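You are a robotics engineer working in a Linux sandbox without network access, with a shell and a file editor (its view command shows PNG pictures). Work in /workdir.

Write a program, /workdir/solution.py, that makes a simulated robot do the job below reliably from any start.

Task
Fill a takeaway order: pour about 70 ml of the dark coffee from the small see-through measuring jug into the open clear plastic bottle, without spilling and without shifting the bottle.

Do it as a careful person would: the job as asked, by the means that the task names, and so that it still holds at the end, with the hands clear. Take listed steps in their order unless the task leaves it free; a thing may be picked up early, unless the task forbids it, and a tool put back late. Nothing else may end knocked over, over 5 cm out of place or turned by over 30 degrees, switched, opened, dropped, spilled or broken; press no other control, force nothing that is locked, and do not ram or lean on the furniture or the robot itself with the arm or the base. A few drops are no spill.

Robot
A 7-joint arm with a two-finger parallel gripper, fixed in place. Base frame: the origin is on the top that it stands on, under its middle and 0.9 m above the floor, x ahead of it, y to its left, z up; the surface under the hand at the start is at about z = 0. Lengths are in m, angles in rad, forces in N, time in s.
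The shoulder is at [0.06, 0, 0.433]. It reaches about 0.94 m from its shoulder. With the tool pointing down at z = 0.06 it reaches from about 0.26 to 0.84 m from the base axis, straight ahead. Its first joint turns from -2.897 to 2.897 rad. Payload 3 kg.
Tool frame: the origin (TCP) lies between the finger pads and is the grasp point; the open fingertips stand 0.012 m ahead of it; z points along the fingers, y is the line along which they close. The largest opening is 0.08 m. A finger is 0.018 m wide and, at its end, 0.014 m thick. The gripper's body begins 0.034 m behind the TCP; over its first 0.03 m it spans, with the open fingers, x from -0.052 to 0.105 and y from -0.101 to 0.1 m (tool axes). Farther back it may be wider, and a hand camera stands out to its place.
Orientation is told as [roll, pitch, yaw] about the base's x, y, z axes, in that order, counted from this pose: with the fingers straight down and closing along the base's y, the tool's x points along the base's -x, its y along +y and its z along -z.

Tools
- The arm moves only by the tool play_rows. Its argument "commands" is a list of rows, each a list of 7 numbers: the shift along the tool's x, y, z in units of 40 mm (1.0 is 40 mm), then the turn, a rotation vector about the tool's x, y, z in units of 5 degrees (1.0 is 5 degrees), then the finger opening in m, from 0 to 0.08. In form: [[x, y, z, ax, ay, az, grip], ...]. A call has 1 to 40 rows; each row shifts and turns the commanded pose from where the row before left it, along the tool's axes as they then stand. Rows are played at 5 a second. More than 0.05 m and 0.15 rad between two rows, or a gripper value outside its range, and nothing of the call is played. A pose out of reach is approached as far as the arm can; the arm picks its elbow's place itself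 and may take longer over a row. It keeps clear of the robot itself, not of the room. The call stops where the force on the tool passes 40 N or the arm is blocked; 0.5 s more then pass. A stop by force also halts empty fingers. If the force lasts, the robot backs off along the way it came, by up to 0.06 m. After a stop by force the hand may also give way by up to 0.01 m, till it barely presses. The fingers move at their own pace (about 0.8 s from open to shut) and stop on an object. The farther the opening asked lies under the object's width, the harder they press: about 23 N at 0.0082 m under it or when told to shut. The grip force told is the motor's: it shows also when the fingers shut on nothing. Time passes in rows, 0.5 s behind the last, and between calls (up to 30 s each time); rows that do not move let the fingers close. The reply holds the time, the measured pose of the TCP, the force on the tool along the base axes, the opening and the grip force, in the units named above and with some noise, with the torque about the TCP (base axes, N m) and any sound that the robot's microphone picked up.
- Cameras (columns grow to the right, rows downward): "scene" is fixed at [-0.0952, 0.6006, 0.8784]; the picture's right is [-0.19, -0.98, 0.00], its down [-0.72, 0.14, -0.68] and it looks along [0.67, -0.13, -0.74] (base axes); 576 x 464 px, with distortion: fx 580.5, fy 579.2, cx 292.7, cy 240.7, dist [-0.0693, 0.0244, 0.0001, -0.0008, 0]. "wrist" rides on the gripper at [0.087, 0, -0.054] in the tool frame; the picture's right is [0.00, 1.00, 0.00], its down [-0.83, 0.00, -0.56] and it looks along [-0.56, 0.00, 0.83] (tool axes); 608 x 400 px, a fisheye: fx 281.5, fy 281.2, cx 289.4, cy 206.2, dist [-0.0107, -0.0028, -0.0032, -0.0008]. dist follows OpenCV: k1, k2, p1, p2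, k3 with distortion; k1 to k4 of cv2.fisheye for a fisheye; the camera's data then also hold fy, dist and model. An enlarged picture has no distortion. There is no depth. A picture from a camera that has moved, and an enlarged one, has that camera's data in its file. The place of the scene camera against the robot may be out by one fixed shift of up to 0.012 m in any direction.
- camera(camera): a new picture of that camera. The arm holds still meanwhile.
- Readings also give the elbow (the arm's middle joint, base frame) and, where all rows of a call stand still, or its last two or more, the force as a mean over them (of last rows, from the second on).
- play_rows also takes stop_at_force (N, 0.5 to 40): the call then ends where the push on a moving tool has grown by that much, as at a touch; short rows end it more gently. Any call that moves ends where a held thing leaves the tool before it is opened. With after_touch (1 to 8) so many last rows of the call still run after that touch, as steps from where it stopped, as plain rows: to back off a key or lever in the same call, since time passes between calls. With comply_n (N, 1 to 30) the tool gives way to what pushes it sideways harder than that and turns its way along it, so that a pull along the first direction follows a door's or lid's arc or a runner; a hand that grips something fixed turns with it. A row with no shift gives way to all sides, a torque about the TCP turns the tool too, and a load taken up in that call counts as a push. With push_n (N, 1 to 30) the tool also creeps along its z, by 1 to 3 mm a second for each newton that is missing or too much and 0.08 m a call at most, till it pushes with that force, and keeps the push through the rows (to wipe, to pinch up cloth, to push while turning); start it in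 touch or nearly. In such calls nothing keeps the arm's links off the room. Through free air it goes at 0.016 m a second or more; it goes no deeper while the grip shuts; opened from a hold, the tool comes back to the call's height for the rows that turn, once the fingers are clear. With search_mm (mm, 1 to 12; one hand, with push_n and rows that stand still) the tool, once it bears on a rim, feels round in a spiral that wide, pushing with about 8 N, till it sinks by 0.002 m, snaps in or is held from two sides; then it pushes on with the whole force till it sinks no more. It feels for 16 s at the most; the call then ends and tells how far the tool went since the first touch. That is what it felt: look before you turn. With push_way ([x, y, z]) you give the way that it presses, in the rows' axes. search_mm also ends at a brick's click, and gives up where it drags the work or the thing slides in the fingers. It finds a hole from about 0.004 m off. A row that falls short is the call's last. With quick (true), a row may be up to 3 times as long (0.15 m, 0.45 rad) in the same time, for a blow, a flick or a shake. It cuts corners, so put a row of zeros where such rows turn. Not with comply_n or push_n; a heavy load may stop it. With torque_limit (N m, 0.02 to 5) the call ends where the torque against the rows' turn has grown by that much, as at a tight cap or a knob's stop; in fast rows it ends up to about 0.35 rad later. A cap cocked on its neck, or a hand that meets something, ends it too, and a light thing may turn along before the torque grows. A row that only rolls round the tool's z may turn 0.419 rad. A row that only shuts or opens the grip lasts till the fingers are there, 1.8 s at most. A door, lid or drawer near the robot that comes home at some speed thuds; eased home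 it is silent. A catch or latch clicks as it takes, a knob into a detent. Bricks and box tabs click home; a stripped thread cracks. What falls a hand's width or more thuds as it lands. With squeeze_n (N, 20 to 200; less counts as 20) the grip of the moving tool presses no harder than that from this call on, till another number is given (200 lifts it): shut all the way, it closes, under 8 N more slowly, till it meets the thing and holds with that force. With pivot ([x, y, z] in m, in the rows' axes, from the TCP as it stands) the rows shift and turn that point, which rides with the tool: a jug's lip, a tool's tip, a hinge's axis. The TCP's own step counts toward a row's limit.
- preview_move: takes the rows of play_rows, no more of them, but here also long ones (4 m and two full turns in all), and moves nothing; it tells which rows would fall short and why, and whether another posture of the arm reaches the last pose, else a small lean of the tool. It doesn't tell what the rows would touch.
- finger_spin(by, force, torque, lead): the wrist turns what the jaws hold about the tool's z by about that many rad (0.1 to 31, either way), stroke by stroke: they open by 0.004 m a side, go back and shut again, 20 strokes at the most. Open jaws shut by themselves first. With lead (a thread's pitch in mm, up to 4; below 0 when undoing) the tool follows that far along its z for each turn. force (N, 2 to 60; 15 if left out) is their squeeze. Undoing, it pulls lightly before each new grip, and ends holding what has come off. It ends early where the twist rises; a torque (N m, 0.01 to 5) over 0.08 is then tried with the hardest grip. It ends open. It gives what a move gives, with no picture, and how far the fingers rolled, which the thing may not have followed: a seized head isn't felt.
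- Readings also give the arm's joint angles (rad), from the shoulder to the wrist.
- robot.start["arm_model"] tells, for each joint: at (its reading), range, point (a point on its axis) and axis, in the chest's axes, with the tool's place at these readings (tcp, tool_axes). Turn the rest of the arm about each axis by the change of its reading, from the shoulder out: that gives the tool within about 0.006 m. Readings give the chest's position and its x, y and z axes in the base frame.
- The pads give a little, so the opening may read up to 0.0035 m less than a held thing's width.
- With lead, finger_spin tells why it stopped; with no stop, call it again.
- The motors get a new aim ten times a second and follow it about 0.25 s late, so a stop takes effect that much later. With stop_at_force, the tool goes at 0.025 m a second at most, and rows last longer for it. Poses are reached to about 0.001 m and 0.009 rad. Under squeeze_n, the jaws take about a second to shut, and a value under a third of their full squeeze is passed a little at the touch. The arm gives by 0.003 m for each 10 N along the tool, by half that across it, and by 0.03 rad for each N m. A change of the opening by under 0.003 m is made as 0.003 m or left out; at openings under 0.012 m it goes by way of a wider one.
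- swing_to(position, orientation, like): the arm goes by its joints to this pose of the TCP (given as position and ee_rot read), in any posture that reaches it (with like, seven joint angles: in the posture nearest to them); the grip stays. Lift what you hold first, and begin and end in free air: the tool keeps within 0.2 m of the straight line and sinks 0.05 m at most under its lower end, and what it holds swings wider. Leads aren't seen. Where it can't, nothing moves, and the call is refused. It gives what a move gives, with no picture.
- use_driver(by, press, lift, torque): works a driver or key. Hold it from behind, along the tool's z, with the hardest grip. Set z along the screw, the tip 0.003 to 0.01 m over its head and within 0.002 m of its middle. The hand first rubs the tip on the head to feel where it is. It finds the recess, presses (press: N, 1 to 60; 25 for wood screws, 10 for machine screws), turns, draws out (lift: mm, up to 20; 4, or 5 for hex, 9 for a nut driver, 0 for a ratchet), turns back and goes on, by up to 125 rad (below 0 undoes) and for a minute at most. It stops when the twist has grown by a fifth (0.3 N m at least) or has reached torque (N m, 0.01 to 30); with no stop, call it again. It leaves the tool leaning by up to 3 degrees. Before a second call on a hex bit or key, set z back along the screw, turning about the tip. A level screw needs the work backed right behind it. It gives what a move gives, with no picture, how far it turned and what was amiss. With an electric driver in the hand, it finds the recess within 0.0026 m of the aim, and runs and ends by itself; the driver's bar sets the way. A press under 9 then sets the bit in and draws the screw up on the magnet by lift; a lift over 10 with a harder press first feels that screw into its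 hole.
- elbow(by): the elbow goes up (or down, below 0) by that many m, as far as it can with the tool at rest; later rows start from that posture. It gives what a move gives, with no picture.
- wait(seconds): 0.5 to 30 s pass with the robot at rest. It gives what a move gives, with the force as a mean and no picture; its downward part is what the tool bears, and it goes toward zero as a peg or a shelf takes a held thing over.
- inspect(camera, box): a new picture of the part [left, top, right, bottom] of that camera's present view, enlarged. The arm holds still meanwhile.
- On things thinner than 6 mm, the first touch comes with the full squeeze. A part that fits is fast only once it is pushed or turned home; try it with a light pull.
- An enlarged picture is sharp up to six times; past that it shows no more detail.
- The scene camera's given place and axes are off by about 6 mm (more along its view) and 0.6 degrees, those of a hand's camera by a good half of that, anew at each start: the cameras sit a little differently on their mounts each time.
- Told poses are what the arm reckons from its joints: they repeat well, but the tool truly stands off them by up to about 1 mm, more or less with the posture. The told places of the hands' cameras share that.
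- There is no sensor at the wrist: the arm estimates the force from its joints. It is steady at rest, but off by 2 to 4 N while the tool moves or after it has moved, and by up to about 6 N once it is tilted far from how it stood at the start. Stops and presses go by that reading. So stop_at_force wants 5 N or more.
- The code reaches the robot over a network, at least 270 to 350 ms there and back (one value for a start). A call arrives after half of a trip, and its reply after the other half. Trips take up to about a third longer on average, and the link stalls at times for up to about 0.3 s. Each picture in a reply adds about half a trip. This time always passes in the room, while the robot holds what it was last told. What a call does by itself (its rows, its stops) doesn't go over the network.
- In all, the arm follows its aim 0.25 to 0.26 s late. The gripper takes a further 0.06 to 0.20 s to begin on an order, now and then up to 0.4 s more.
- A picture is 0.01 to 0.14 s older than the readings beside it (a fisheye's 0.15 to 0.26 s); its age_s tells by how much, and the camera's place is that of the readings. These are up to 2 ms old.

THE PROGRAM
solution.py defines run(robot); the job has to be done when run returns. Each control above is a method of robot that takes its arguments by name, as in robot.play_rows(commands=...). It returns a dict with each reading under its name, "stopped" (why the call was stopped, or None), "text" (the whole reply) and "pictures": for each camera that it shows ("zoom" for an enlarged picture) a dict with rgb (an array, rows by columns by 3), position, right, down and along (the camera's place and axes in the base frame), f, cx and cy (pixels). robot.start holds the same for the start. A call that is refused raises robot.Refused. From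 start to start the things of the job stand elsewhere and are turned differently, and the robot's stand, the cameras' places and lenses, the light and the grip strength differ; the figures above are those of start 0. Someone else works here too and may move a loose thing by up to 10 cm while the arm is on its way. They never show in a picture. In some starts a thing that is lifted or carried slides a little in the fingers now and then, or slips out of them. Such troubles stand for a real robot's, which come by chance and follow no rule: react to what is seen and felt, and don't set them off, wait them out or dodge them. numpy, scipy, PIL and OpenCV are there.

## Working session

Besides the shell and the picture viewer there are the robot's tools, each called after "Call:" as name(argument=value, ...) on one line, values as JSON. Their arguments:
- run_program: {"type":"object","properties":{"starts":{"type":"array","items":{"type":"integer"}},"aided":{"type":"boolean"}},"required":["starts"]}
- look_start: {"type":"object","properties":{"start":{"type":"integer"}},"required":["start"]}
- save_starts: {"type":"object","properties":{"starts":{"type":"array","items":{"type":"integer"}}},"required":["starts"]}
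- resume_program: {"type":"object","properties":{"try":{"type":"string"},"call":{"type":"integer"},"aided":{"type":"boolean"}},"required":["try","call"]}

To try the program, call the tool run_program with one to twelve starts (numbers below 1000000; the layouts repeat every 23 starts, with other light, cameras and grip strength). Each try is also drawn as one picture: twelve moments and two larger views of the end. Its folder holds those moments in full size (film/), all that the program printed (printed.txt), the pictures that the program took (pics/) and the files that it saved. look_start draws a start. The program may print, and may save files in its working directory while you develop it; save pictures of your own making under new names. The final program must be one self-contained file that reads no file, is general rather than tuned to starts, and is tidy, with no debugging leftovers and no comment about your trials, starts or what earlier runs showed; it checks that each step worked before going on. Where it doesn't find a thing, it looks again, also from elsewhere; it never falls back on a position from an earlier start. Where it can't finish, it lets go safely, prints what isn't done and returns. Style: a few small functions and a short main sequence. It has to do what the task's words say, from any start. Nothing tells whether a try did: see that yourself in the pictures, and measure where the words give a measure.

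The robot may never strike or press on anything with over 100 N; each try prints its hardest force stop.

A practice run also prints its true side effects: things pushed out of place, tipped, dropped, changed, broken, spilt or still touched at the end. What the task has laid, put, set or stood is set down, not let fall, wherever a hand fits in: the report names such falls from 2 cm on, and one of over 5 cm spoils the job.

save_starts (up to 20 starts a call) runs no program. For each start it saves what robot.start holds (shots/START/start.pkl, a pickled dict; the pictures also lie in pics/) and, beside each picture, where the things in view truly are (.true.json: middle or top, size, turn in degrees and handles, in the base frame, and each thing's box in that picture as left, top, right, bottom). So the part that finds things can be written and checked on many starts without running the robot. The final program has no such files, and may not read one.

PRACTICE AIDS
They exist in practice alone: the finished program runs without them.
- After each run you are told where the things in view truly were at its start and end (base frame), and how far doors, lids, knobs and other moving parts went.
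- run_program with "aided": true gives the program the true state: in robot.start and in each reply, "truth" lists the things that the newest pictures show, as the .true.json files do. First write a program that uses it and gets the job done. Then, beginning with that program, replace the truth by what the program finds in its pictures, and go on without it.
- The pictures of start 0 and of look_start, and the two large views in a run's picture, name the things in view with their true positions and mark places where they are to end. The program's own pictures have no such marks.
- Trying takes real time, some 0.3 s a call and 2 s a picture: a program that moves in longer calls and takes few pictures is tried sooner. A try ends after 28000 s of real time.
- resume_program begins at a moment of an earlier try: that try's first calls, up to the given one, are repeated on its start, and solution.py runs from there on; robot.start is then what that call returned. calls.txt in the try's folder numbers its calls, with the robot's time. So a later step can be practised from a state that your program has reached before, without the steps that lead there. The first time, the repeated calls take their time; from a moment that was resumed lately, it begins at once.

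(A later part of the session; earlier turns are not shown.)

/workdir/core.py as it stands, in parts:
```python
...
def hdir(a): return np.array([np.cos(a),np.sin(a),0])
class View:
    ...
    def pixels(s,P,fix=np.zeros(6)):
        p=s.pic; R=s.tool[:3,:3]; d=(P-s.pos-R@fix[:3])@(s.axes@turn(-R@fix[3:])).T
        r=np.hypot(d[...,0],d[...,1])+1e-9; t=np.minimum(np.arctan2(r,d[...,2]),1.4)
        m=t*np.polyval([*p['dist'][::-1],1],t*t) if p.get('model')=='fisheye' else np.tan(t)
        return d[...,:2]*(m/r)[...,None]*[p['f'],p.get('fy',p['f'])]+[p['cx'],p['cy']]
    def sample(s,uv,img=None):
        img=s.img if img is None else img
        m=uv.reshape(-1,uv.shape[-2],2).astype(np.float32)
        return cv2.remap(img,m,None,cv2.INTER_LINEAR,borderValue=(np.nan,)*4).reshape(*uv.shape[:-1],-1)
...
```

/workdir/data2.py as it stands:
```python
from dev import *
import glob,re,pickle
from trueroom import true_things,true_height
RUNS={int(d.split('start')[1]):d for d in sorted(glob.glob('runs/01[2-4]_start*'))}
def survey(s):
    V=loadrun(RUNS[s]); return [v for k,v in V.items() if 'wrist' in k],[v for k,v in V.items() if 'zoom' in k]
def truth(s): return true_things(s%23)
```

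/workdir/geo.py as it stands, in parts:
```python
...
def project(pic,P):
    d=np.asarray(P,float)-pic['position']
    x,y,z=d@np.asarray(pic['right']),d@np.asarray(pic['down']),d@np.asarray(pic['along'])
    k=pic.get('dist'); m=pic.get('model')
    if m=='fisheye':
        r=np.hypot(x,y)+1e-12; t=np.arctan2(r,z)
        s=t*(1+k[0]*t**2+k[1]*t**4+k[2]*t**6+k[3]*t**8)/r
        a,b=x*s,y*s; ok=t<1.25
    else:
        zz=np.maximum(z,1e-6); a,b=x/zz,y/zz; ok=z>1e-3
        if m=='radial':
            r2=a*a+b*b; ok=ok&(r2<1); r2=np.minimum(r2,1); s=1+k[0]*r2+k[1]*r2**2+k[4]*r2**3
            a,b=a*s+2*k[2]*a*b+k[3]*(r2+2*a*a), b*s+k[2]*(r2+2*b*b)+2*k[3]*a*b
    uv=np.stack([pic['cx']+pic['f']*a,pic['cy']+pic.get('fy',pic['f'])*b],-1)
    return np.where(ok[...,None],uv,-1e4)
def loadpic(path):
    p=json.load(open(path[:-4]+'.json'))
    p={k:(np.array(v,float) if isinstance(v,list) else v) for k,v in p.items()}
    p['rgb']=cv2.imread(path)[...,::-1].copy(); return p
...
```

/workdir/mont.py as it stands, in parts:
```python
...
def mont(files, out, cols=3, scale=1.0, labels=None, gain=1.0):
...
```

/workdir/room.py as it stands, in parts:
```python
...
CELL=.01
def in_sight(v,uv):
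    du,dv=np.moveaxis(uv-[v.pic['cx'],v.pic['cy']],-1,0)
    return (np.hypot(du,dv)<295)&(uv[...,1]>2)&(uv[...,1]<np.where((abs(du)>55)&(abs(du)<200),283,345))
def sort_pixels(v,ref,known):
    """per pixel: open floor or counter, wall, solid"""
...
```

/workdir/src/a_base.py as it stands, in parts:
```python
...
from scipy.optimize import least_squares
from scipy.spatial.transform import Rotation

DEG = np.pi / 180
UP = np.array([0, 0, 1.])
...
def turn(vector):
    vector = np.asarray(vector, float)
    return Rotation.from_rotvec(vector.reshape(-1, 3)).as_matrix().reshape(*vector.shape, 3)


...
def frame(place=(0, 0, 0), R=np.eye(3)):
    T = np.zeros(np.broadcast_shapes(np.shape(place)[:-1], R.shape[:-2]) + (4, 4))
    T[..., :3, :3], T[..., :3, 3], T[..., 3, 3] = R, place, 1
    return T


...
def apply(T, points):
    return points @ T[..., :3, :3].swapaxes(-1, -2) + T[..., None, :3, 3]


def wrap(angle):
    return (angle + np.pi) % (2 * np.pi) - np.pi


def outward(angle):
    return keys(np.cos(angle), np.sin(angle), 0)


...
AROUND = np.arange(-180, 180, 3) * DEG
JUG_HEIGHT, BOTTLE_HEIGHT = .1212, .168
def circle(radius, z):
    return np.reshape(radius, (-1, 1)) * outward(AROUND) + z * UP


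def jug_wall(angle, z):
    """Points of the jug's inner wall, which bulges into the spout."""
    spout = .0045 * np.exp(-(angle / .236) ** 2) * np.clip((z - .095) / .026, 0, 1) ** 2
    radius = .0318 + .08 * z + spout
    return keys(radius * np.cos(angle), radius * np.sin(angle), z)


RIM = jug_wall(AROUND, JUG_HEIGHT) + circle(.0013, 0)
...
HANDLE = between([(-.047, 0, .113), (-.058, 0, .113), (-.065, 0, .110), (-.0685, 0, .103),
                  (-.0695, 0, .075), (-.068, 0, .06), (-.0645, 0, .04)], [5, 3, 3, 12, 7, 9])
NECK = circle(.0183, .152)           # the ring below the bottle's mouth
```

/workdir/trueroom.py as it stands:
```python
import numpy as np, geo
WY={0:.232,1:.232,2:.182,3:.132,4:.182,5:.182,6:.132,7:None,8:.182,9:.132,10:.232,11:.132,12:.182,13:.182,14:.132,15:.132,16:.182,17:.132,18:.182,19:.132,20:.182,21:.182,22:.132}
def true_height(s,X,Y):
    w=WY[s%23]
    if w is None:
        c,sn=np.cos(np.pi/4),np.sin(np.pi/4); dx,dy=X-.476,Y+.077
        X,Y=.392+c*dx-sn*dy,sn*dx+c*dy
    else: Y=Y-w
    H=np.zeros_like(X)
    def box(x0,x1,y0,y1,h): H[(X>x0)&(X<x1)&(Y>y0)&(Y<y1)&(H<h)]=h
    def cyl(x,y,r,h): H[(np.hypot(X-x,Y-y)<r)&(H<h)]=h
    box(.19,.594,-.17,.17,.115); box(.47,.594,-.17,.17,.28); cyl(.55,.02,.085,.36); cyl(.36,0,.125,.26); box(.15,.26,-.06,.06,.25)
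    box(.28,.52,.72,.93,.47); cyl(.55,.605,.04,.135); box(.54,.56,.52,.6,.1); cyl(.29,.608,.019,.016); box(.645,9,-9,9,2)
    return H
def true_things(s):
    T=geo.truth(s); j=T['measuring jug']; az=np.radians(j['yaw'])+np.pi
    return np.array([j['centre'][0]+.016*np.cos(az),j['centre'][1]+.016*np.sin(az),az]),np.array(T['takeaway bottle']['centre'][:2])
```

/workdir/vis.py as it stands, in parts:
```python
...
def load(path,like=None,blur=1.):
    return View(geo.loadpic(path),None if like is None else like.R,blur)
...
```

```bash
cd /workdir && cat > rs.py <<'E'
from room import *
def votes_of(V,J,B):
    known=[np.r_[circle(.042,0),circle(.052,.125),circle(.012,.12)+[*(-.069*hdir(J[2]))],circle(.012,.03)+[*(-.069*hdir(J[2]))]]+[*J[:2],0],np.r_[circle(.036,0),circle(.036,.12),circle(.026,.17)]+[*B,0]]
    P=np.concatenate([circle(r,0)+[*p[:2],0] for p in(J,B) for r in(.08,.11)])
    ref=np.log(np.exp(np.nanmedian(np.concatenate([v.sample(v.pixels(P)) for v in V]),0))-9)
    corner=np.r_[((J[:2]+B)/2-.6).round(2),0]
    G=corner+np.moveaxis(np.mgrid[:120,:120,:50],0,-1)*CELL
    votes=0; S=[]
    for v in V:
        S.append(sort_pixels(v,ref,known)); uv=v.pixels(G); votes=votes+np.nan_to_num(v.sample(uv,S[-1]))*in_sight(v,uv)[...,None]
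    return G,votes,S
ims=[]
for s in (49,56,52):
    V,Z=survey(s); J,B=truth(s); G,votes,S=votes_of(V,J,B)
    print(s,[v.pos.round(2).tolist() for v in V])
    for x in (.28,.36,.44,.52):
        i=int(round((x-G[0,0,0,0])/CELL)); vt=votes[i]; T=true_height(s,G[i,:,0,0],G[i,:,0,1])
        im=np.dstack([vt[...,2]*28,(vt[...,0]+vt[...,1])*80,0*vt[...,0]]).clip(0,255).astype(np.uint8); im=cv2.resize(im,None,fx=3.3,fy=3.3,interpolation=cv2.INTER_NEAREST)
        for k,t in enumerate(T): im[int(k*3.3):int(k*3.3)+4,min(int(t*330),164)]=255
        ims.append(im.transpose(1,0,2)[::-1,::-1].copy())
    if s==56: pics=[np.where(m[...,2:3]>.5,(v.pic['rgb']*[1,.6,.6]+[70,0,0]).clip(0,255),v.pic['rgb']*1.3).clip(0,255).astype(np.uint8)[:350] for v,m in zip(V,S)]
mont(ims+[cv2.resize(p,(396,228)) for p in pics],'viz/a.png',4)
E
python3 rs.py
```

```text
49 [[-0.11, 0.38, 0.55], [0.37, 0.23, 0.55], [0.29, 0.31, 0.55], [0.18, 0.36, 0.55], [0.06, 0.38, 0.55], [-0.06, 0.36, 0.55], [0.43, 0.12, 0.55], [0.24, 0.34, 0.55], [0.39, 0.6, 0.59]]
56 [[-0.09, 0.49, 0.51], [0.29, 0.31, 0.55], [0.18, 0.36, 0.55], [0.06, 0.38, 0.55], [-0.06, 0.36, 0.55], [0.37, 0.22, 0.55], [0.2, 0.35, 0.55], [0.32, 0.63, 0.59]]
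52 [[0.23, 0.31, 0.5], [0.44, 0.0, 0.55], [0.42, 0.12, 0.55], [0.37, 0.23, 0.55], [0.29, 0.31, 0.55], [0.18, 0.36, 0.55], [0.06, 0.38, 0.55], [-0.06, 0.37, 0.55], [0.23, 0.35, 0.55], [0.36, 0.61, 0.59]]
```

View /workdir/viz/a.png

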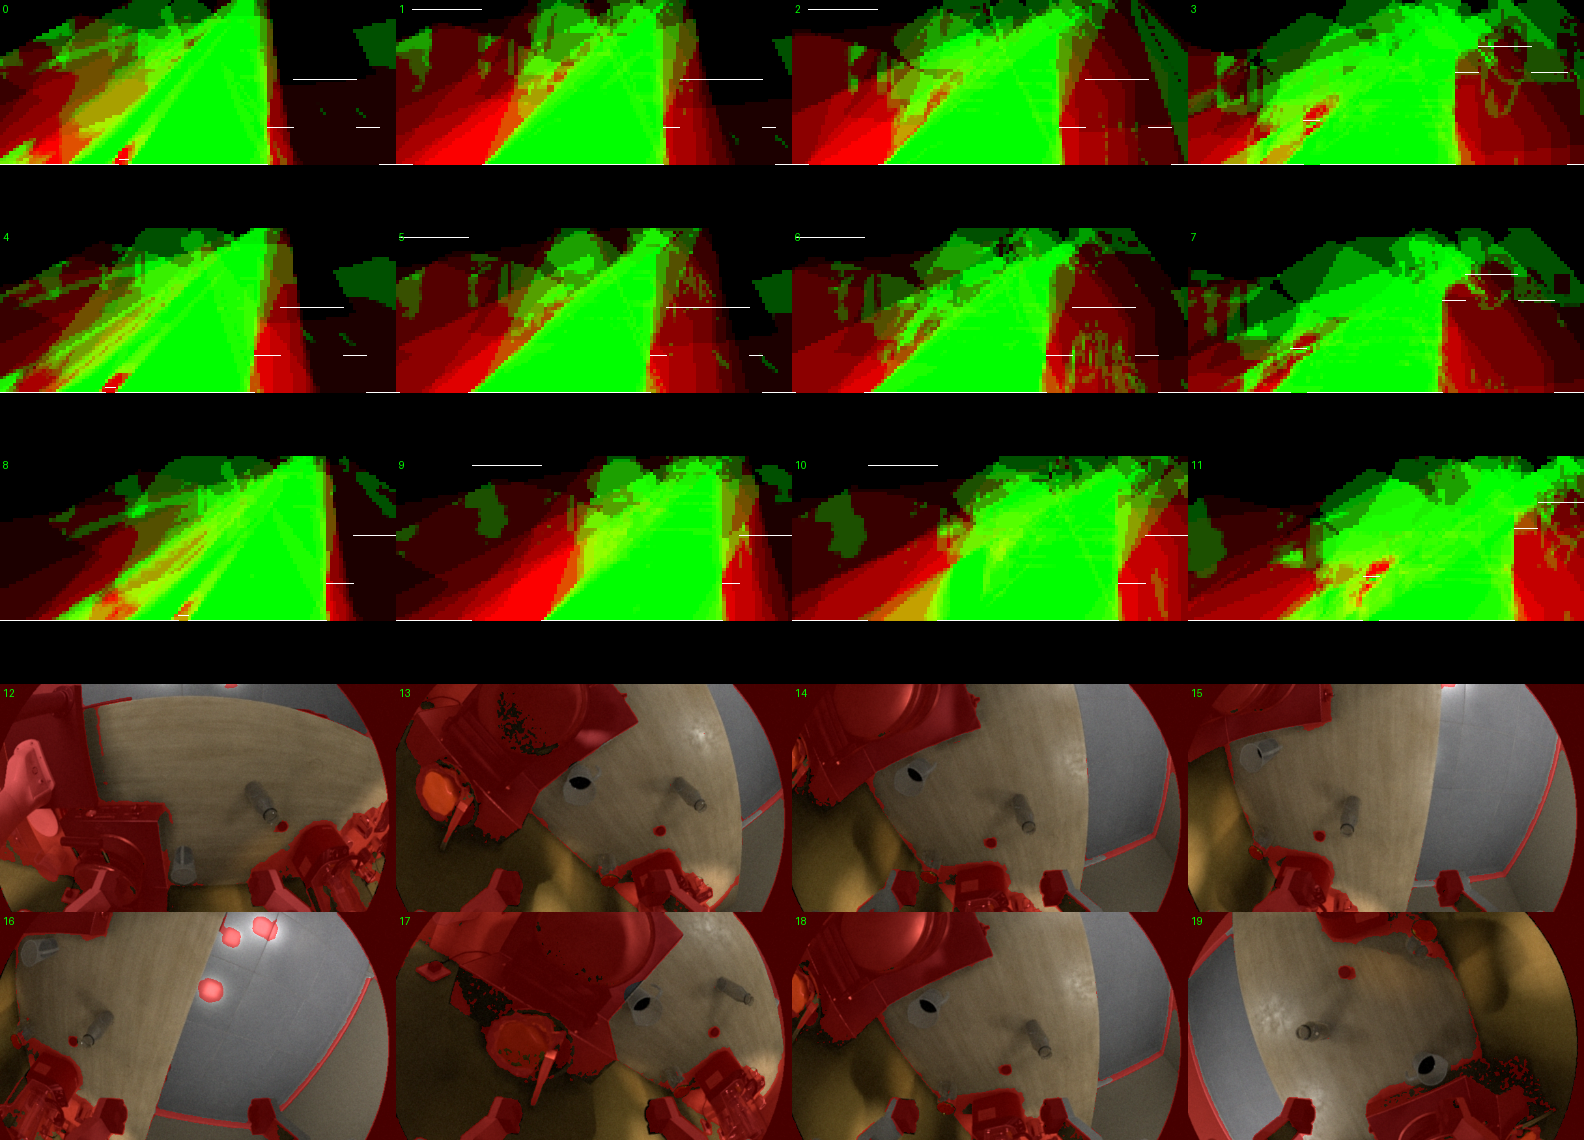

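```bash
cd /workdir && cat > rs2.py <<'E'
from room import *
import os
exec(open('rs.py').read().split('ims=[]')[0])
VV={}
for s in RUNS:
    V,Z=survey(s); J,B=truth(s); G,votes,S=votes_of(V,J,B); VV[s]=(G[0,0,0],np.rint(votes*8).astype(np.uint8))
pickle.dump(VV,open('VV.pkl','wb'))
E
python3 rs2.py; cat > rs3.py <<'E'
from room import *
VV=pickle.load(open('VV.pkl','rb')); R0_=pickle.load(open('R.pkl','rb')); R={}; ims=[]
for s,(corner,votes) in VV.items():
    votes=votes/8; xy,H0=R0_[s]; J,B=truth(s)
    seen=votes[...,:3].sum(-1); clear=seen-votes[...,2]
    solid=(clear<np.minimum(.9+.12*seen,.5*seen))&(seen>1.5)
    for k in range(1,38): solid[...,k]|=(seen[...,k]<=1.5)&solid[...,k-1]&(clear[...,k]<.5)
    H=np.cumprod(ndi.maximum_filter1d(solid,3,axis=2),axis=2).sum(-1)*CELL
    top=(((votes[...,3]>seen-.7)&(seen>3.5))*(np.arange(50)+1)).max(-1)*CELL
    H=ndi.grey_closing(np.maximum(H,ndi.maximum_filter(top,3)),5); H[H0>1]=2; R[s]=xy,H
    T=true_height(s,xy[...,0],xy[...,1])
    im=cv2.applyColorMap((np.clip(H/.5,0,1)*255).astype(np.uint8),cv2.COLORMAP_TURBO)[...,::-1]
    im=cv2.resize(im,None,fx=2.5,fy=2.5,interpolation=cv2.INTER_NEAREST); Tb=cv2.resize(T,None,fx=2.5,fy=2.5,interpolation=cv2.INTER_NEAREST)
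    im[(ndi.maximum_filter(Tb,2)!=ndi.minimum_filter(Tb,2))]=255
    for p,r,c in((J,.043,(0,255,0)),(B,.03,(255,0,255))): cv2.circle(im,tuple(int(a) for a in((p[:2]-xy[0,0])/CELL*2.5)[::-1]),int(r*250),c,1)
    ims.append(im[::-1,::-1].copy())
mont([i[30:220] for i in ims],'viz/a.png',5,labels=[s%23 for s in VV]); pickle.dump(R,open('R2.pkl','wb'))
E
python3 rs3.py
```

```text
(no output)
```

View /workdir/viz/a.png

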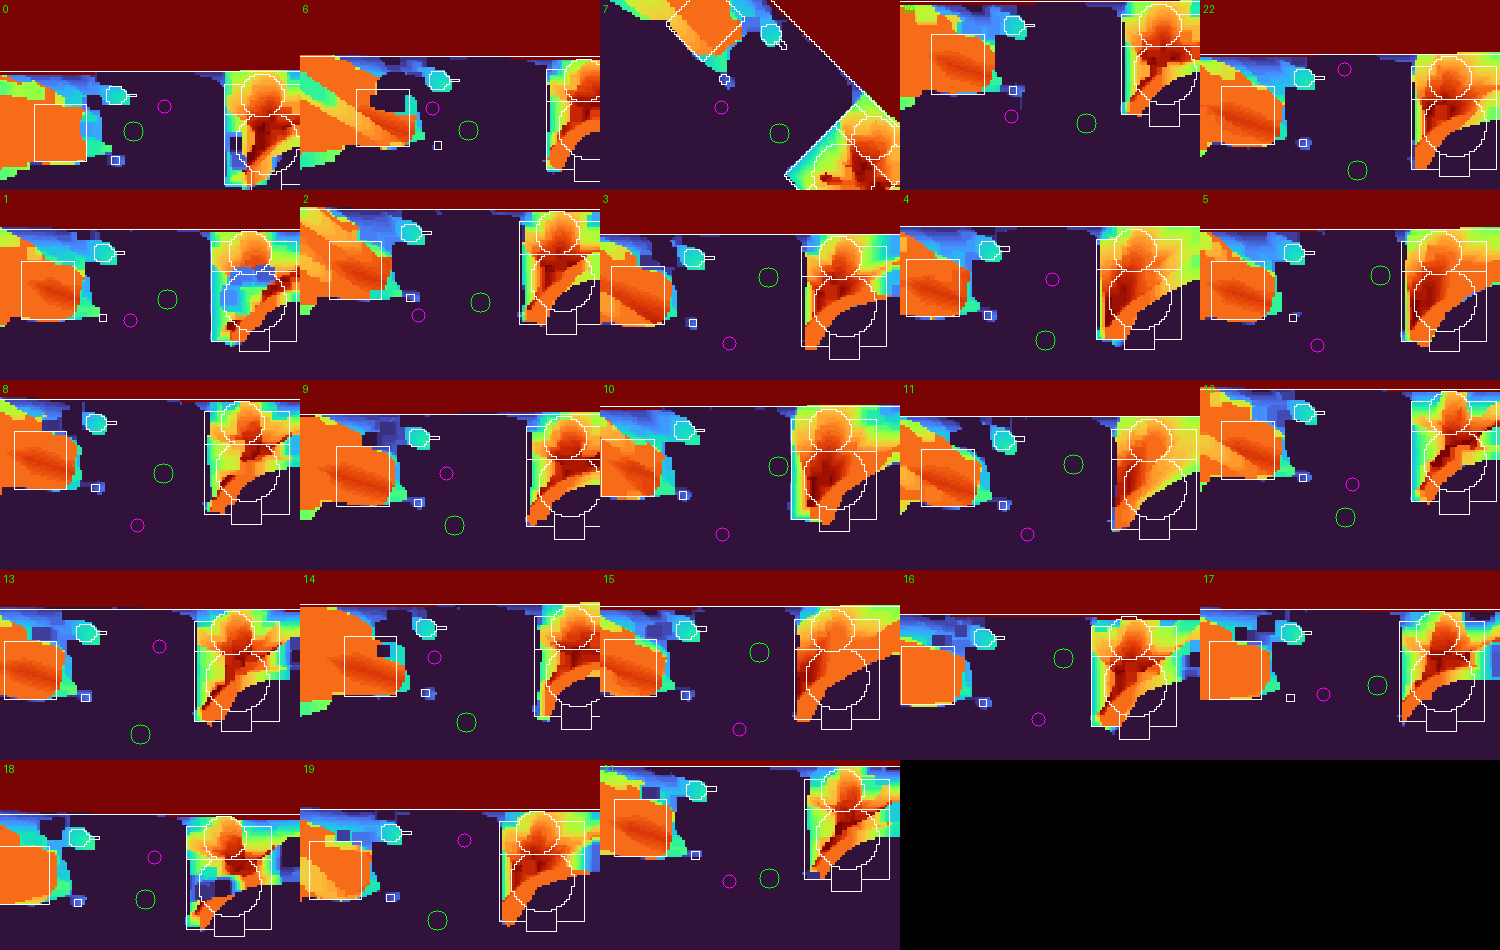

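```bash
cd /workdir/src && cat >> a_base.py <<'E'
PINCH = np.array([-.066, 0, .105])   # the handle's upper bend

_box = qmc.Halton(3, scramble=False).random(60000) * [.1, .1, .119] - [.05, .05, -.002]
INSIDE = _box[norm(_box[:, :2], axis=1) < norm(jug_wall(np.arctan2(_box[:, 1], _box[:, 0]), _box[:, 2])[:, :2], axis=1)]
ML_PER_POINT = 1190 / 60000


def pool(up, level):
    """Outline of the coffee's surface in the jug's frame, where up is against gravity."""
    z = np.linspace(.002, JUG_HEIGHT, 40)
    heights = np.maximum.accumulate(jug_wall(AROUND[:, None], z) @ up, axis=1)
    edge = jug_wall(AROUND, np.array([np.interp(level, height, z) for height in heights]))
    edge[:, :2] -= np.outer(np.maximum(edge @ up - level, 0), up[:2] / (up[:2] @ up[:2] + 1e-9))
    return edge
E
sed -i 's/^from scipy.spatial.transform import Rotation/from scipy.spatial.transform import Rotation\nfrom scipy.stats import qmc/; /^from itertools import product/d' a_base.py
cat > b_see.py <<'E'


# ---------------------------------------------------------------- seeing

class View:
    """A picture of the hand's camera as log brightness, without the fingers and the dark corners."""

    def __init__(self, picture, tool):
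        self.picture, self.tool, self.place = picture, tool, np.array(picture["position"])
        self.axes = Rotation.from_matrix([picture["right"], picture["down"], picture["along"]]).as_matrix()
        self.fisheye = picture.get("model") == "fisheye"
        self.image = np.log(self.blurred(.8 if self.fisheye else 1.2) + 12)
        if self.fisheye:
            row, column = np.indices(self.image.shape[:2])
            side = abs(column - picture["cx"])
            hand = row > np.where((side > 55) & (side < 200), 283, 345)
            self.image[hand | (np.hypot(side, row - picture["cy"]) > 295)] = np.nan

    def blurred(self, sigma):
        return cv2.GaussianBlur(self.picture["rgb"].astype(np.float32), (0, 0), sigma)

    def pixels(self, points, mount=np.zeros(6)):
        """Where points show; mount is the camera's shift and turn on the hand."""
        picture, R = self.picture, self.tool[:3, :3]
        ray = (points - self.place - R @ mount[:3]) @ (self.axes @ turn(-R @ mount[3:])).T
        side = norm(ray[..., :2], axis=-1) + 1e-9
        angle = np.minimum(np.arctan2(side, ray[..., 2]), 1.4)
        far = angle * np.polyval([*picture["dist"][::-1], 1], angle ** 2) if self.fisheye else np.tan(angle)
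        focal = [picture["f"], picture.get("fy", picture["f"])]
        return ray[..., :2] * (far / side)[..., None] * focal + [picture["cx"], picture["cy"]]

    def sample(self, pixels, image=None):
        grid = pixels.reshape(-1, pixels.shape[-2], 2).astype(np.float32)
        values = cv2.remap(self.image if image is None else image, grid, None, cv2.INTER_LINEAR, borderValue=[np.nan] * 4)
        return values.reshape(*pixels.shape[:-1], -1)


FINE = .0025
COUNTER = np.dstack(np.meshgrid(*[np.arange(-.4, 1.05, FINE)] * 2, [0], indexing="ij"))


def cues(view):
    """How much each place on the counter looks like the jug's top and foot, and the bottle's neck and body."""
    def layer(z, weights):
        return view.sample(view.pixels(COUNTER + z * UP)) @ np.float32(weights)

    def ring(image, radius):
        shifts = radius / FINE * outward(np.arange(16) * np.pi / 8)
        return np.array([cv2.warpAffine(image, np.float32([[1, 0, a], [0, 1, b]]), image.shape, borderValue=np.nan)
                         for a, b, _ in shifts])

    def milky(z, inner, outer, full):
        blue = layer(z, [-1, 0, 1])
        return np.clip((ring(blue, inner) - ring(blue, outer)) / full, -1, 1).mean(0)

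    grey = layer(NECK[0, 2], [1 / 3] * 3)
    neck = np.clip((np.minimum(ring(grey, .0123), ring(grey, .0243)) - ring(grey, .0183)) / .1, -.3, 1).mean(0)
    body = (milky(.04, .022, .038, .06) + milky(.1, .022, .038, .06)) / 2
    maps = np.stack([milky(JUG_HEIGHT, .04, .05, .05), milky(.03, .028, .046, .08), neck, body])
    return np.where(np.isnan(maps), maps, ndi.maximum_filter(np.nan_to_num(maps, nan=-9), (1, 2, 2)))


def likeliest(all_cues):
    """The places most like jug and bottle, and how much so."""
    mean = np.maximum(np.nansum(all_cues, 0) / np.maximum(np.isfinite(all_cues).sum(0), 2.5), 0)
    maps = np.sqrt(mean[::2] * mean[1::2]).reshape(2, -1)
    return COUNTER.reshape(-1, 3)[maps.argmax(1)], maps.max(1)


@dataclass
class Scene:
    jug: np.ndarray                  # pose
    bottle: np.ndarray               # place
    mount: np.ndarray                # how the hand's camera sits off its told place
    level: float = 0                 # the coffee's surface over the jug's origin

    @property
    def ml(self):
        return ML_PER_POINT * np.sum(INSIDE @ self.jug[2, :3] < self.level)

    def outline(self, part):
        """The middle line of a part, and half its width."""
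        if part == "neck":
            return NECK + self.bottle, .0016
        if part == "coffee":
            return apply(self.jug, pool(self.jug[2, :3], self.level)), 0
        return (apply(self.jug, RIM), .0011) if part == "rim" else (apply(self.jug, HANDLE), .0047)


def edge_strength(scene, view, part, offsets):
    """How well each point of a part, moved across its line by each offset, lies between two edges."""
    points, half = scene.outline(part)
    pixels = view.pixels(points, scene.mount)
    across = np.gradient(pixels, axis=0)[:, None, ::-1] * [1, -1]
    across /= norm(across, axis=-1, keepdims=True) + 1e-9
    scale = view.picture["f"] / norm(points - view.place, axis=1)[:, None]
    strength = 1
    for side in (half, -half):
        at = pixels[:, None] + ((offsets + side) * scale)[..., None] * across
        step = np.nan_to_num(view.sample(at + across) - view.sample(at - across))
        step = norm(ndi.uniform_filter1d(step, 7, axis=0, mode="nearest"), axis=-1)
        strength = strength * np.sqrt((step + .005) / (step + .08))
    return pixels, across[:, 0], scale, strength * np.isfinite(view.sample(pixels)[:, :1])


def trace(scene, view, part, reach):
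    """The pixels where a part really runs, within reach, with their weighted normals and mean strength."""
    step = .0002
    offsets = np.arange(-reach - .002, reach + .002, step)
    pixels, across, scale, strength = edge_strength(scene, view, part, offsets)
    each = np.arange(len(pixels))
    shifts = np.mgrid[-1:1:31j, -1:1:31j].reshape(2, -1).T
    tried = reach * shifts[norm(shifts, axis=1) <= 1] @ across.T
    rough = tried[strength[each, np.rint((tried - offsets[0]) / step).astype(int)].sum(1).argmax()]
    peak = np.where(abs(offsets - rough[:, None]) < .0012, strength, 0).argmax(1).clip(1, len(offsets) - 2)
    left, top, right = (strength[each, peak + k] for k in (-1, 0, 1))
    exact = offsets[peak] + step * np.clip((left - right) / (2 * (left - 2 * top + right) - 1e-9), -1, 1)
    return pixels + exact[:, None] * scale * across, across / scale * np.sqrt(top)[:, None], top.sum() / max(np.sum(top > 0), 30)


def refit(scene, sights, reaches, jug=(0,) * 6, level=0, bottle=0, mount=0):
    """The scene moved onto the edges of the (view, part) sights, and each sight's edge strength.

    The named arguments tell about how far each quantity may be off.
    """
    spread = np.r_[jug, level, bottle, bottle, mount * np.repeat([.003, .005], 3)]
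    basis = np.diag(spread)[spread > 0]

    def moved(free):
        by = free @ basis
        return Scene(scene.jug @ frame(PINCH + by[:3], turn(by[3:6])) @ frame(-PINCH),
                     scene.bottle + [*by[7:9], 0], scene.mount + by[9:], scene.level + by[6])

    def misfit(free):
        now = moved(free)
        miss = np.concatenate([((view.pixels(now.outline(part)[0], now.mount) - pixels) * normals).sum(1)
                               for (view, part), (pixels, normals, _) in zip(sights, traces)]) / .0004
        return np.r_[miss / (1 + miss ** 2) ** .25, free]

    free = np.zeros(len(basis))
    for reach in reaches:
        traces = [trace(moved(free), view, part, reach) for view, part in sights]
        free = least_squares(misfit, free, max_nfev=15).x
    return moved(free), np.array([strength for _, _, strength in traces])


def with_level(scene, views):
    """The scene with the coffee's level at the sharpest change from dark to light up the jug's wall."""
    up = scene.jug[2, :3]
    levels = np.arange((INSIDE @ up).min() + .003, (RIM @ up).min() + .004, .001)[:80]
    edges = apply(scene.jug, np.array([pool(up, level) for level in levels]))
    rise = sum(np.nansum(np.diff(view.sample(view.pixels(edges, scene.mount)), axis=0), (1, 2)) for view in views)
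    return replace(scene, level=levels[rise.argmax()] + .0005)


def measure(jug, bottle, jug_views, bottle_views):
    """The exact scene, from rough places and enlarged views of each."""
    necks = [(view, "neck") for view in bottle_views]
    scene, _ = refit(Scene(frame(jug), bottle, np.zeros(6)), [(view, "rim") for view in jug_views] + necks,
                     (.014, .003), jug=(.02, .02, 0, 0, 0, 0), bottle=.02, mount=1)
    turned = [replace(scene, jug=scene.jug @ frame(R=turn(yaw * UP))) for yaw in np.arange(0, 360, 1.5) * DEG]
    scene = max(turned, key=lambda one: sum(
        edge_strength(one, view, "handle", np.array([-.0007, 0, .0007]))[3].mean(0).max() for view in jug_views))
    sights = [(view, part) for view in jug_views for part in ("rim", "handle", "coffee")] + necks
    return refit(with_level(scene, jug_views), sights, (.002, .001),
                 jug=(.02, .02, 0, 0, 0, .1), level=.01, bottle=.02, mount=.5)
E
cat > c_room.py <<'E'


# ---------------------------------------------------------------- what stands around

CELL = .01
MAST = np.array([-.17, .16])         # the upright of the robot's own stand


def sort_pixels(view, scene, counter_colour):
    """Marks each pixel as bare counter or floor, wall, or some solid thing; and as reddish."""
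    colour = np.log(view.blurred(1.5) + 3) - counter_colour
    grey, yellow, red = colour.mean(2), colour[..., 1] - colour[..., 2], colour[..., 0] - colour[..., 1]
    busy = cv2.blur(np.hypot(cv2.Sobel(grey, -1, 1, 0), cv2.Sobel(grey, -1, 0, 1)) / 8, (5, 5)) > .03
    wall = (yellow > .3) & (red > .04) & (red < .27)
    patch, _ = ndi.label(~busy & (grey > -.9) & (yellow <= .3))
    size = np.bincount(patch.ravel())
    wide_and_light = (size > 3000) & (np.bincount(patch.ravel(), grey.ravel()) > -.3 * size)
    bare = ndi.binary_dilation(wide_and_light[patch] & (patch > 0), iterations=3) & ~wall
    marks = np.dstack([bare, wall, ~bare & ~wall, red > .27]).astype(np.float32)
    jug = np.r_[circle(.042, 0), circle(.052, .125), circle(.012, .015) + PINCH, circle(.012, -.075) + PINCH]
    bottle = np.r_[circle(.036, 0), circle(.036, .12), circle(.026, .17)]
    for hull in (apply(scene.jug, jug), bottle + scene.bottle):
        cv2.fillConvexPoly(marks, cv2.convexHull(view.pixels(hull).astype(np.int32)), (1, 0, 0, 0))
    return marks * np.isfinite(view.image[..., :1])


def behind_wall(places, wallness):
    """The places beyond the straight line that best parts wall from counter."""
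    lines = []
    for direction in outward(np.arange(360) * DEG):
        sums, depth = np.histogram(places @ direction, np.arange(-2, 2, .004), weights=wallness)
        beyond = np.cumsum(sums[::-1])[::-1]
        lines.append((beyond.max(), depth[beyond.argmax()], direction))
    weight, depth, direction = max(lines, key=lambda line: line[0])
    return (places @ direction > depth) & (weight > 50)


class Room:
    """Distances to the furniture. Space is carved free where the views show bare counter or wall behind it."""

    def __init__(self, scene, views):
        centres = scene.jug[:3, 3], scene.bottle
        near = np.concatenate([circle(radius, 0) + centre for centre in centres for radius in (.08, .11)])
        colour = np.nanmedian(np.concatenate([view.sample(view.pixels(near)) for view in views]), 0)
        self.corner = np.mean(centres, 0) - [.6, .6, 0]
        cells = self.corner + CELL * np.moveaxis(np.mgrid[:120, :120, :46], 0, -1)
        votes = sum(np.nan_to_num(view.sample(view.pixels(cells), sort_pixels(view, scene, np.log(np.exp(colour) - 9))))
                    for view in views)
        bare, wall, solid, red = np.moveaxis(votes, -1, 0)
        seen = bare + wall + solid
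        solid = ndi.maximum_filter1d((solid > .7 * seen) & (seen > 1.5), 3, axis=2)
        height = np.cumprod(solid | (seen <= 1.5), axis=2)[..., :41].sum(2) * solid[..., 0]
        glass_lids = (((red > seen - .7) & (seen > 3.5)) * np.arange(1, 47)).max(2)
        nearest_seen = ndi.distance_transform_edt(seen[..., 0] <= 1.5, return_indices=True)[1]
        self.height = ndi.grey_closing(np.maximum(height[tuple(nearest_seen)], ndi.maximum_filter(glass_lids, 3)), 5)
        self.height[behind_wall(cells[:, :, 0], ((wall - bare) / np.maximum(seen, 1))[..., 0])] = 90
        self.distance = CELL * (ndi.distance_transform_edt(np.arange(90) >= self.height[..., None]) - .5)

    def gap(self, points):
        cells = np.moveaxis((points - self.corner) / CELL, -1, 0)
        return np.minimum(ndi.map_coordinates(self.distance, cells, order=1, mode="nearest"),
                          norm(points[..., :2] - MAST, axis=-1) - .04)


def bottle_gap(points, bottle):
    side, z = norm((points - bottle)[..., :2], axis=-1), points[..., 2]
    return np.min([np.hypot(np.maximum(side - radius, 0), np.maximum(z - top, 0))
                   for radius, top in ((.03, .125), (.02, BOTTLE_HEIGHT))], 0)
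E
cd .. && cat > lib.py <<'E'
import pickle,time,sys,glob,json,os
import geo; from mont import mont; from trueroom import true_things,true_height
for f in sorted(glob.glob('/workdir/src/[a-e]_*.py')): exec(compile(open(f).read(),f,'exec'))
np.set_printoptions(precision=3,suppress=True,linewidth=150)
CAMAX=np.array([[0,1,0],[-.826,0,-.564],[-.564,0,.826]]).T; CAM=np.array([.087,0,-.054])
def loadv(path,like=None):
    pic=geo.loadpic(path)
    if like is None:
        R=Rotation.from_matrix(np.array([pic['right'],pic['down'],pic['along']]).T@CAMAX.T).as_matrix()
        return View(pic,frame(pic['position']-R@CAM,R))
    return View(pic,like.tool)
def loadrun(d):
    out={}; last=None
    for f in sorted(glob.glob(d+'/pics/*.png')):
        n=f.split('/')[-1][:-4]
        if 'wrist' in n: last=out[n]=loadv(f)
        elif 'zoom' in n: out[n]=loadv(f,last)
    return out
def draw(v,sc=None,parts=('rim','handle','coffee','neck'),k=1.,gain=.6):
    im=cv2.resize((255*(v.pic['rgb']/255.)**gain).astype(np.uint8) if hasattr(v,'pic') else (255*(v.picture['rgb']/255.)**gain).astype(np.uint8),None,fx=k,fy=k)
    if sc is not None:
      for c,col in zip(parts,[(255,0,0),(0,255,0),(0,160,255),(255,0,255)]):
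        for u in (v.pixels(sc.outline(c)[0],sc.mount)+.5)*k-.5:
            if 0<=u[0]<im.shape[1]-1 and 0<=u[1]<im.shape[0]-1: im[int(round(u[1])),int(round(u[0]))]=col
    return im
RUNS={int(d.split('start')[1]):d for d in sorted(glob.glob('/workdir/runs/01[2-4]_start*'))}
def yaw_of(T): return np.arctan2(T[1,0],T[0,0])
E
cat > t_see.py <<'E'
from lib import *
rng=np.random.default_rng(0); out={}; ims=[]
for s in sorted(RUNS):
    A=loadrun(RUNS[s]); V=[v for k,v in A.items() if 'wrist' in k]; Z=[v for k,v in A.items() if 'zoom' in k]; J,B=true_things(s%23); t=time.time()
    sc,q=measure(np.r_[J[:2]+rng.normal(0,.003,2),0],np.r_[B+rng.normal(0,.003,2),0],Z[::2],Z[1::2]); t1=time.time(); room=Room(sc,V)
    print(s,'J',((sc.jug[:2,3]-J[:2])*1000).round(1),round(wrap(yaw_of(sc.jug)-J[2])/DEG,1),'B',((sc.bottle[:2]-B)*1000).round(1),'V',round(sc.ml),(sc.mount*1000).round(0),q.round(2),round(t1-t,1),round(time.time()-t1,1))
    out[s]=sc.__dict__,room.corner,room.height
    X,Y=room.corner[:2,None,None]+np.mgrid[:120,:120]*CELL; T=true_height(s,X,Y)
    im=cv2.applyColorMap((np.clip(room.height/50,0,1)*255).astype(np.uint8),cv2.COLORMAP_TURBO)[...,::-1]
    im=cv2.resize(im,None,fx=2,fy=2,interpolation=cv2.INTER_NEAREST); Tb=cv2.resize(T,None,fx=2,fy=2,interpolation=cv2.INTER_NEAREST)
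    im[(ndi.maximum_filter(Tb,2)!=ndi.minimum_filter(Tb,2))]=255
    for p,r,c in((J,.043,(0,255,0)),(B,.03,(255,0,255))): cv2.circle(im,tuple(int(a) for a in((p[:2]-room.corner[:2])/CELL*2)[::-1]),int(r*200),c,1)
    ims.append(im[::-1,::-1].copy())
mont(ims,'viz/a.png',6); pickle.dump(out,open('S.pkl','wb'))
E
python3 t_see.py
```

```text
46 J [2.8 0.5] 0.2 B [ 1.3 -1.4] V 98 [-4. -1. -0.  0. -1.  5.] [0.6  0.62 0.64 0.63 0.52 0.69 0.8  0.68] 0.5 1.0
47 J [-0.8  0.3] 0.2 B [1.1 0.5] V 108 [ 1.  2.  2. -4. -1.  8.] [0.6  0.49 0.67 0.55 0.38 0.95 0.84 0.68] 0.4 1.1
48 J [ 0.5 -0.7] 0.1 B [1.6 0.2] V 122 [ 4.  4. -2.  0. -7.  4.] [0.59 0.46 0.73 0.58 0.6  0.8  0.85 0.69] 0.4 0.9
49 J [0.6 1.1] -0.4 B [-0.7  1.8] V 123 [-2. -4.  2. -2. -0.  3.] [0.59 0.51 0.68 0.6  0.47 0.73 0.79 0.73] 0.6 1.0
50 J [ 0.9 -0.9] 0.2 B [ 1.1 -0.7] V 94 [ 2. -5. -2. -2. -2. -4.] [0.63 0.48 0.68 0.64 0.58 0.79 0.82 0.69] 0.5 0.9
51 J [-1.3 -1.5] -0.3 B [2.2 2.4] V 105 [-3.  5.  1.  2. -4. 15.] [0.6  0.41 0.67 0.62 0.67 0.71 0.83 0.78] 0.5 0.9
52 J [0.8 0.6] -1.1 B [2.9 1.8] V 135 [  9.  -3.   3.  -3. -17.   5.] [0.63 0.56 0.68 0.52 0.41 0.95 0.68 0.66] 0.5 1.0
53 J [-0.  -1.3] -0.8 B [-0.2 -0.1] V 131 [  2.  -1.   1.  -5. -12.   2.] [0.59 0.48 0.7  0.59 0.53 0.87 0.85 0.72] 0.4 1.0
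54 J [ 0.8 -2.2] -0.9 B [1.3 1.3] V 119 [-6.  1. -3. -7.  5. 15.] [0.55 0.46 0.67 0.56 0.48 0.78 0.78 0.71] 0.6 1.1
55 J [-2.2 -1. ] 0.3 B [-1.4  1.3] V 97 [ -2.  -1.   8.  -1.   1. -10.] [0.64 0.6  0.69 0.68 0.48 0.85 0.81 0.7 ] 0.5 1.1
56 J [-1.1 -1.6] -0.6 B [1.5 1.8] V 117 [ 4.  2. -4. -3.  3. 14.] [0.64 0.51 0.66 0.72 0.57 0.71 0.8  0.75] 0.5 0.9
57 J [-1.6 -2.8] -0.0 B [-0.3 -0.1] V 122 [ 1. -1. -0.  2.  8.  2.] [0.57 0.34 0.64 0.58 0.58 0.68 0.79 0.74] 0.5 1.0
58 J [ 0.9 -0.3] -0.2 B [ 1.  -0.1] V 103 [ 4.  2. -7. -1.  5. -5.] [0.64 0.48 0.66 0.62 0.52 0.92 0.82 0.7 ] 0.5 1.2
59 J [ 0.6 -2.6] 0.5 B [0.8 2.1] V 101 [ -1.  -0.   8.   3.   1. -19.] [0.66 0.52 0.68 0.71 0.55 0.77 0.8  0.72] 0.6 1.1
60 J [0.4 0.8] 1.5 B [0.4 1.2] V 111 [-5. -1. -1.  2. -5. -2.] [0.62 0.48 0.69 0.66 0.54 0.83 0.77 0.69] 0.4 1.0
61 J [-1.7 -2.3] 0.1 B [-0.6  1.1] V 122 [ 2.  1. -3. -4.  0.  7.] [0.57 0.36 0.64 0.59 0.68 0.7  0.76 0.77] 0.5 0.9
62 J [ 0.3 -1.1] 0.5 B [-0.4 -2. ] V 102 [ 3. -2. -9.  3.  5. -1.] [0.55 0.38 0.65 0.56 0.54 0.73 0.78 0.73] 0.5 0.9
63 J [-0.1  0.9] 0.1 B [1.7 1.2] V 115 [-4.  2.  4. -1.  8.  8.] [0.58 0.39 0.8  0.65 0.66 0.69 0.83 0.73] 0.6 0.9
64 J [-0.1 -0.1] -0.6 B [ 0.5 -0.6] V 98 [-0.  2.  2.  5.  9. -4.] [0.57 0.44 0.74 0.59 0.44 0.78 0.81 0.69] 0.4 0.9
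65 J [-2.7 -3.3] 0.9 B [0.5 2.5] V 116 [ -0.   3.  -8.   1.  10. -11.] [0.62 0.52 0.7  0.64 0.42 0.75 0.77 0.73] 0.4 0.8
66 J [-0.6 -0.6] 0.1 B [-0.9  0. ] V 105 [ 4.  2. -3.  2. -6.  0.] [0.66 0.58 0.8  0.64 0.45 0.75 0.86 0.71] 0.5 0.9
67 J [-0.6  1.7] -0.5 B [0.3 0.4] V 89 [-9. -1.  2. -7. 11.  6.] [0.63 0.38 0.72 0.65 0.55 0.75 0.81 0.78] 0.5 0.9
68 J [-0.3 -2.9] 1.2 B [-0.6  4.2] V 109 [-1. -2.  2.  6. -3. -9.] [0.62 0.5  0.73 0.68 0.45 0.74 0.81 0.72] 0.5 0.9
```

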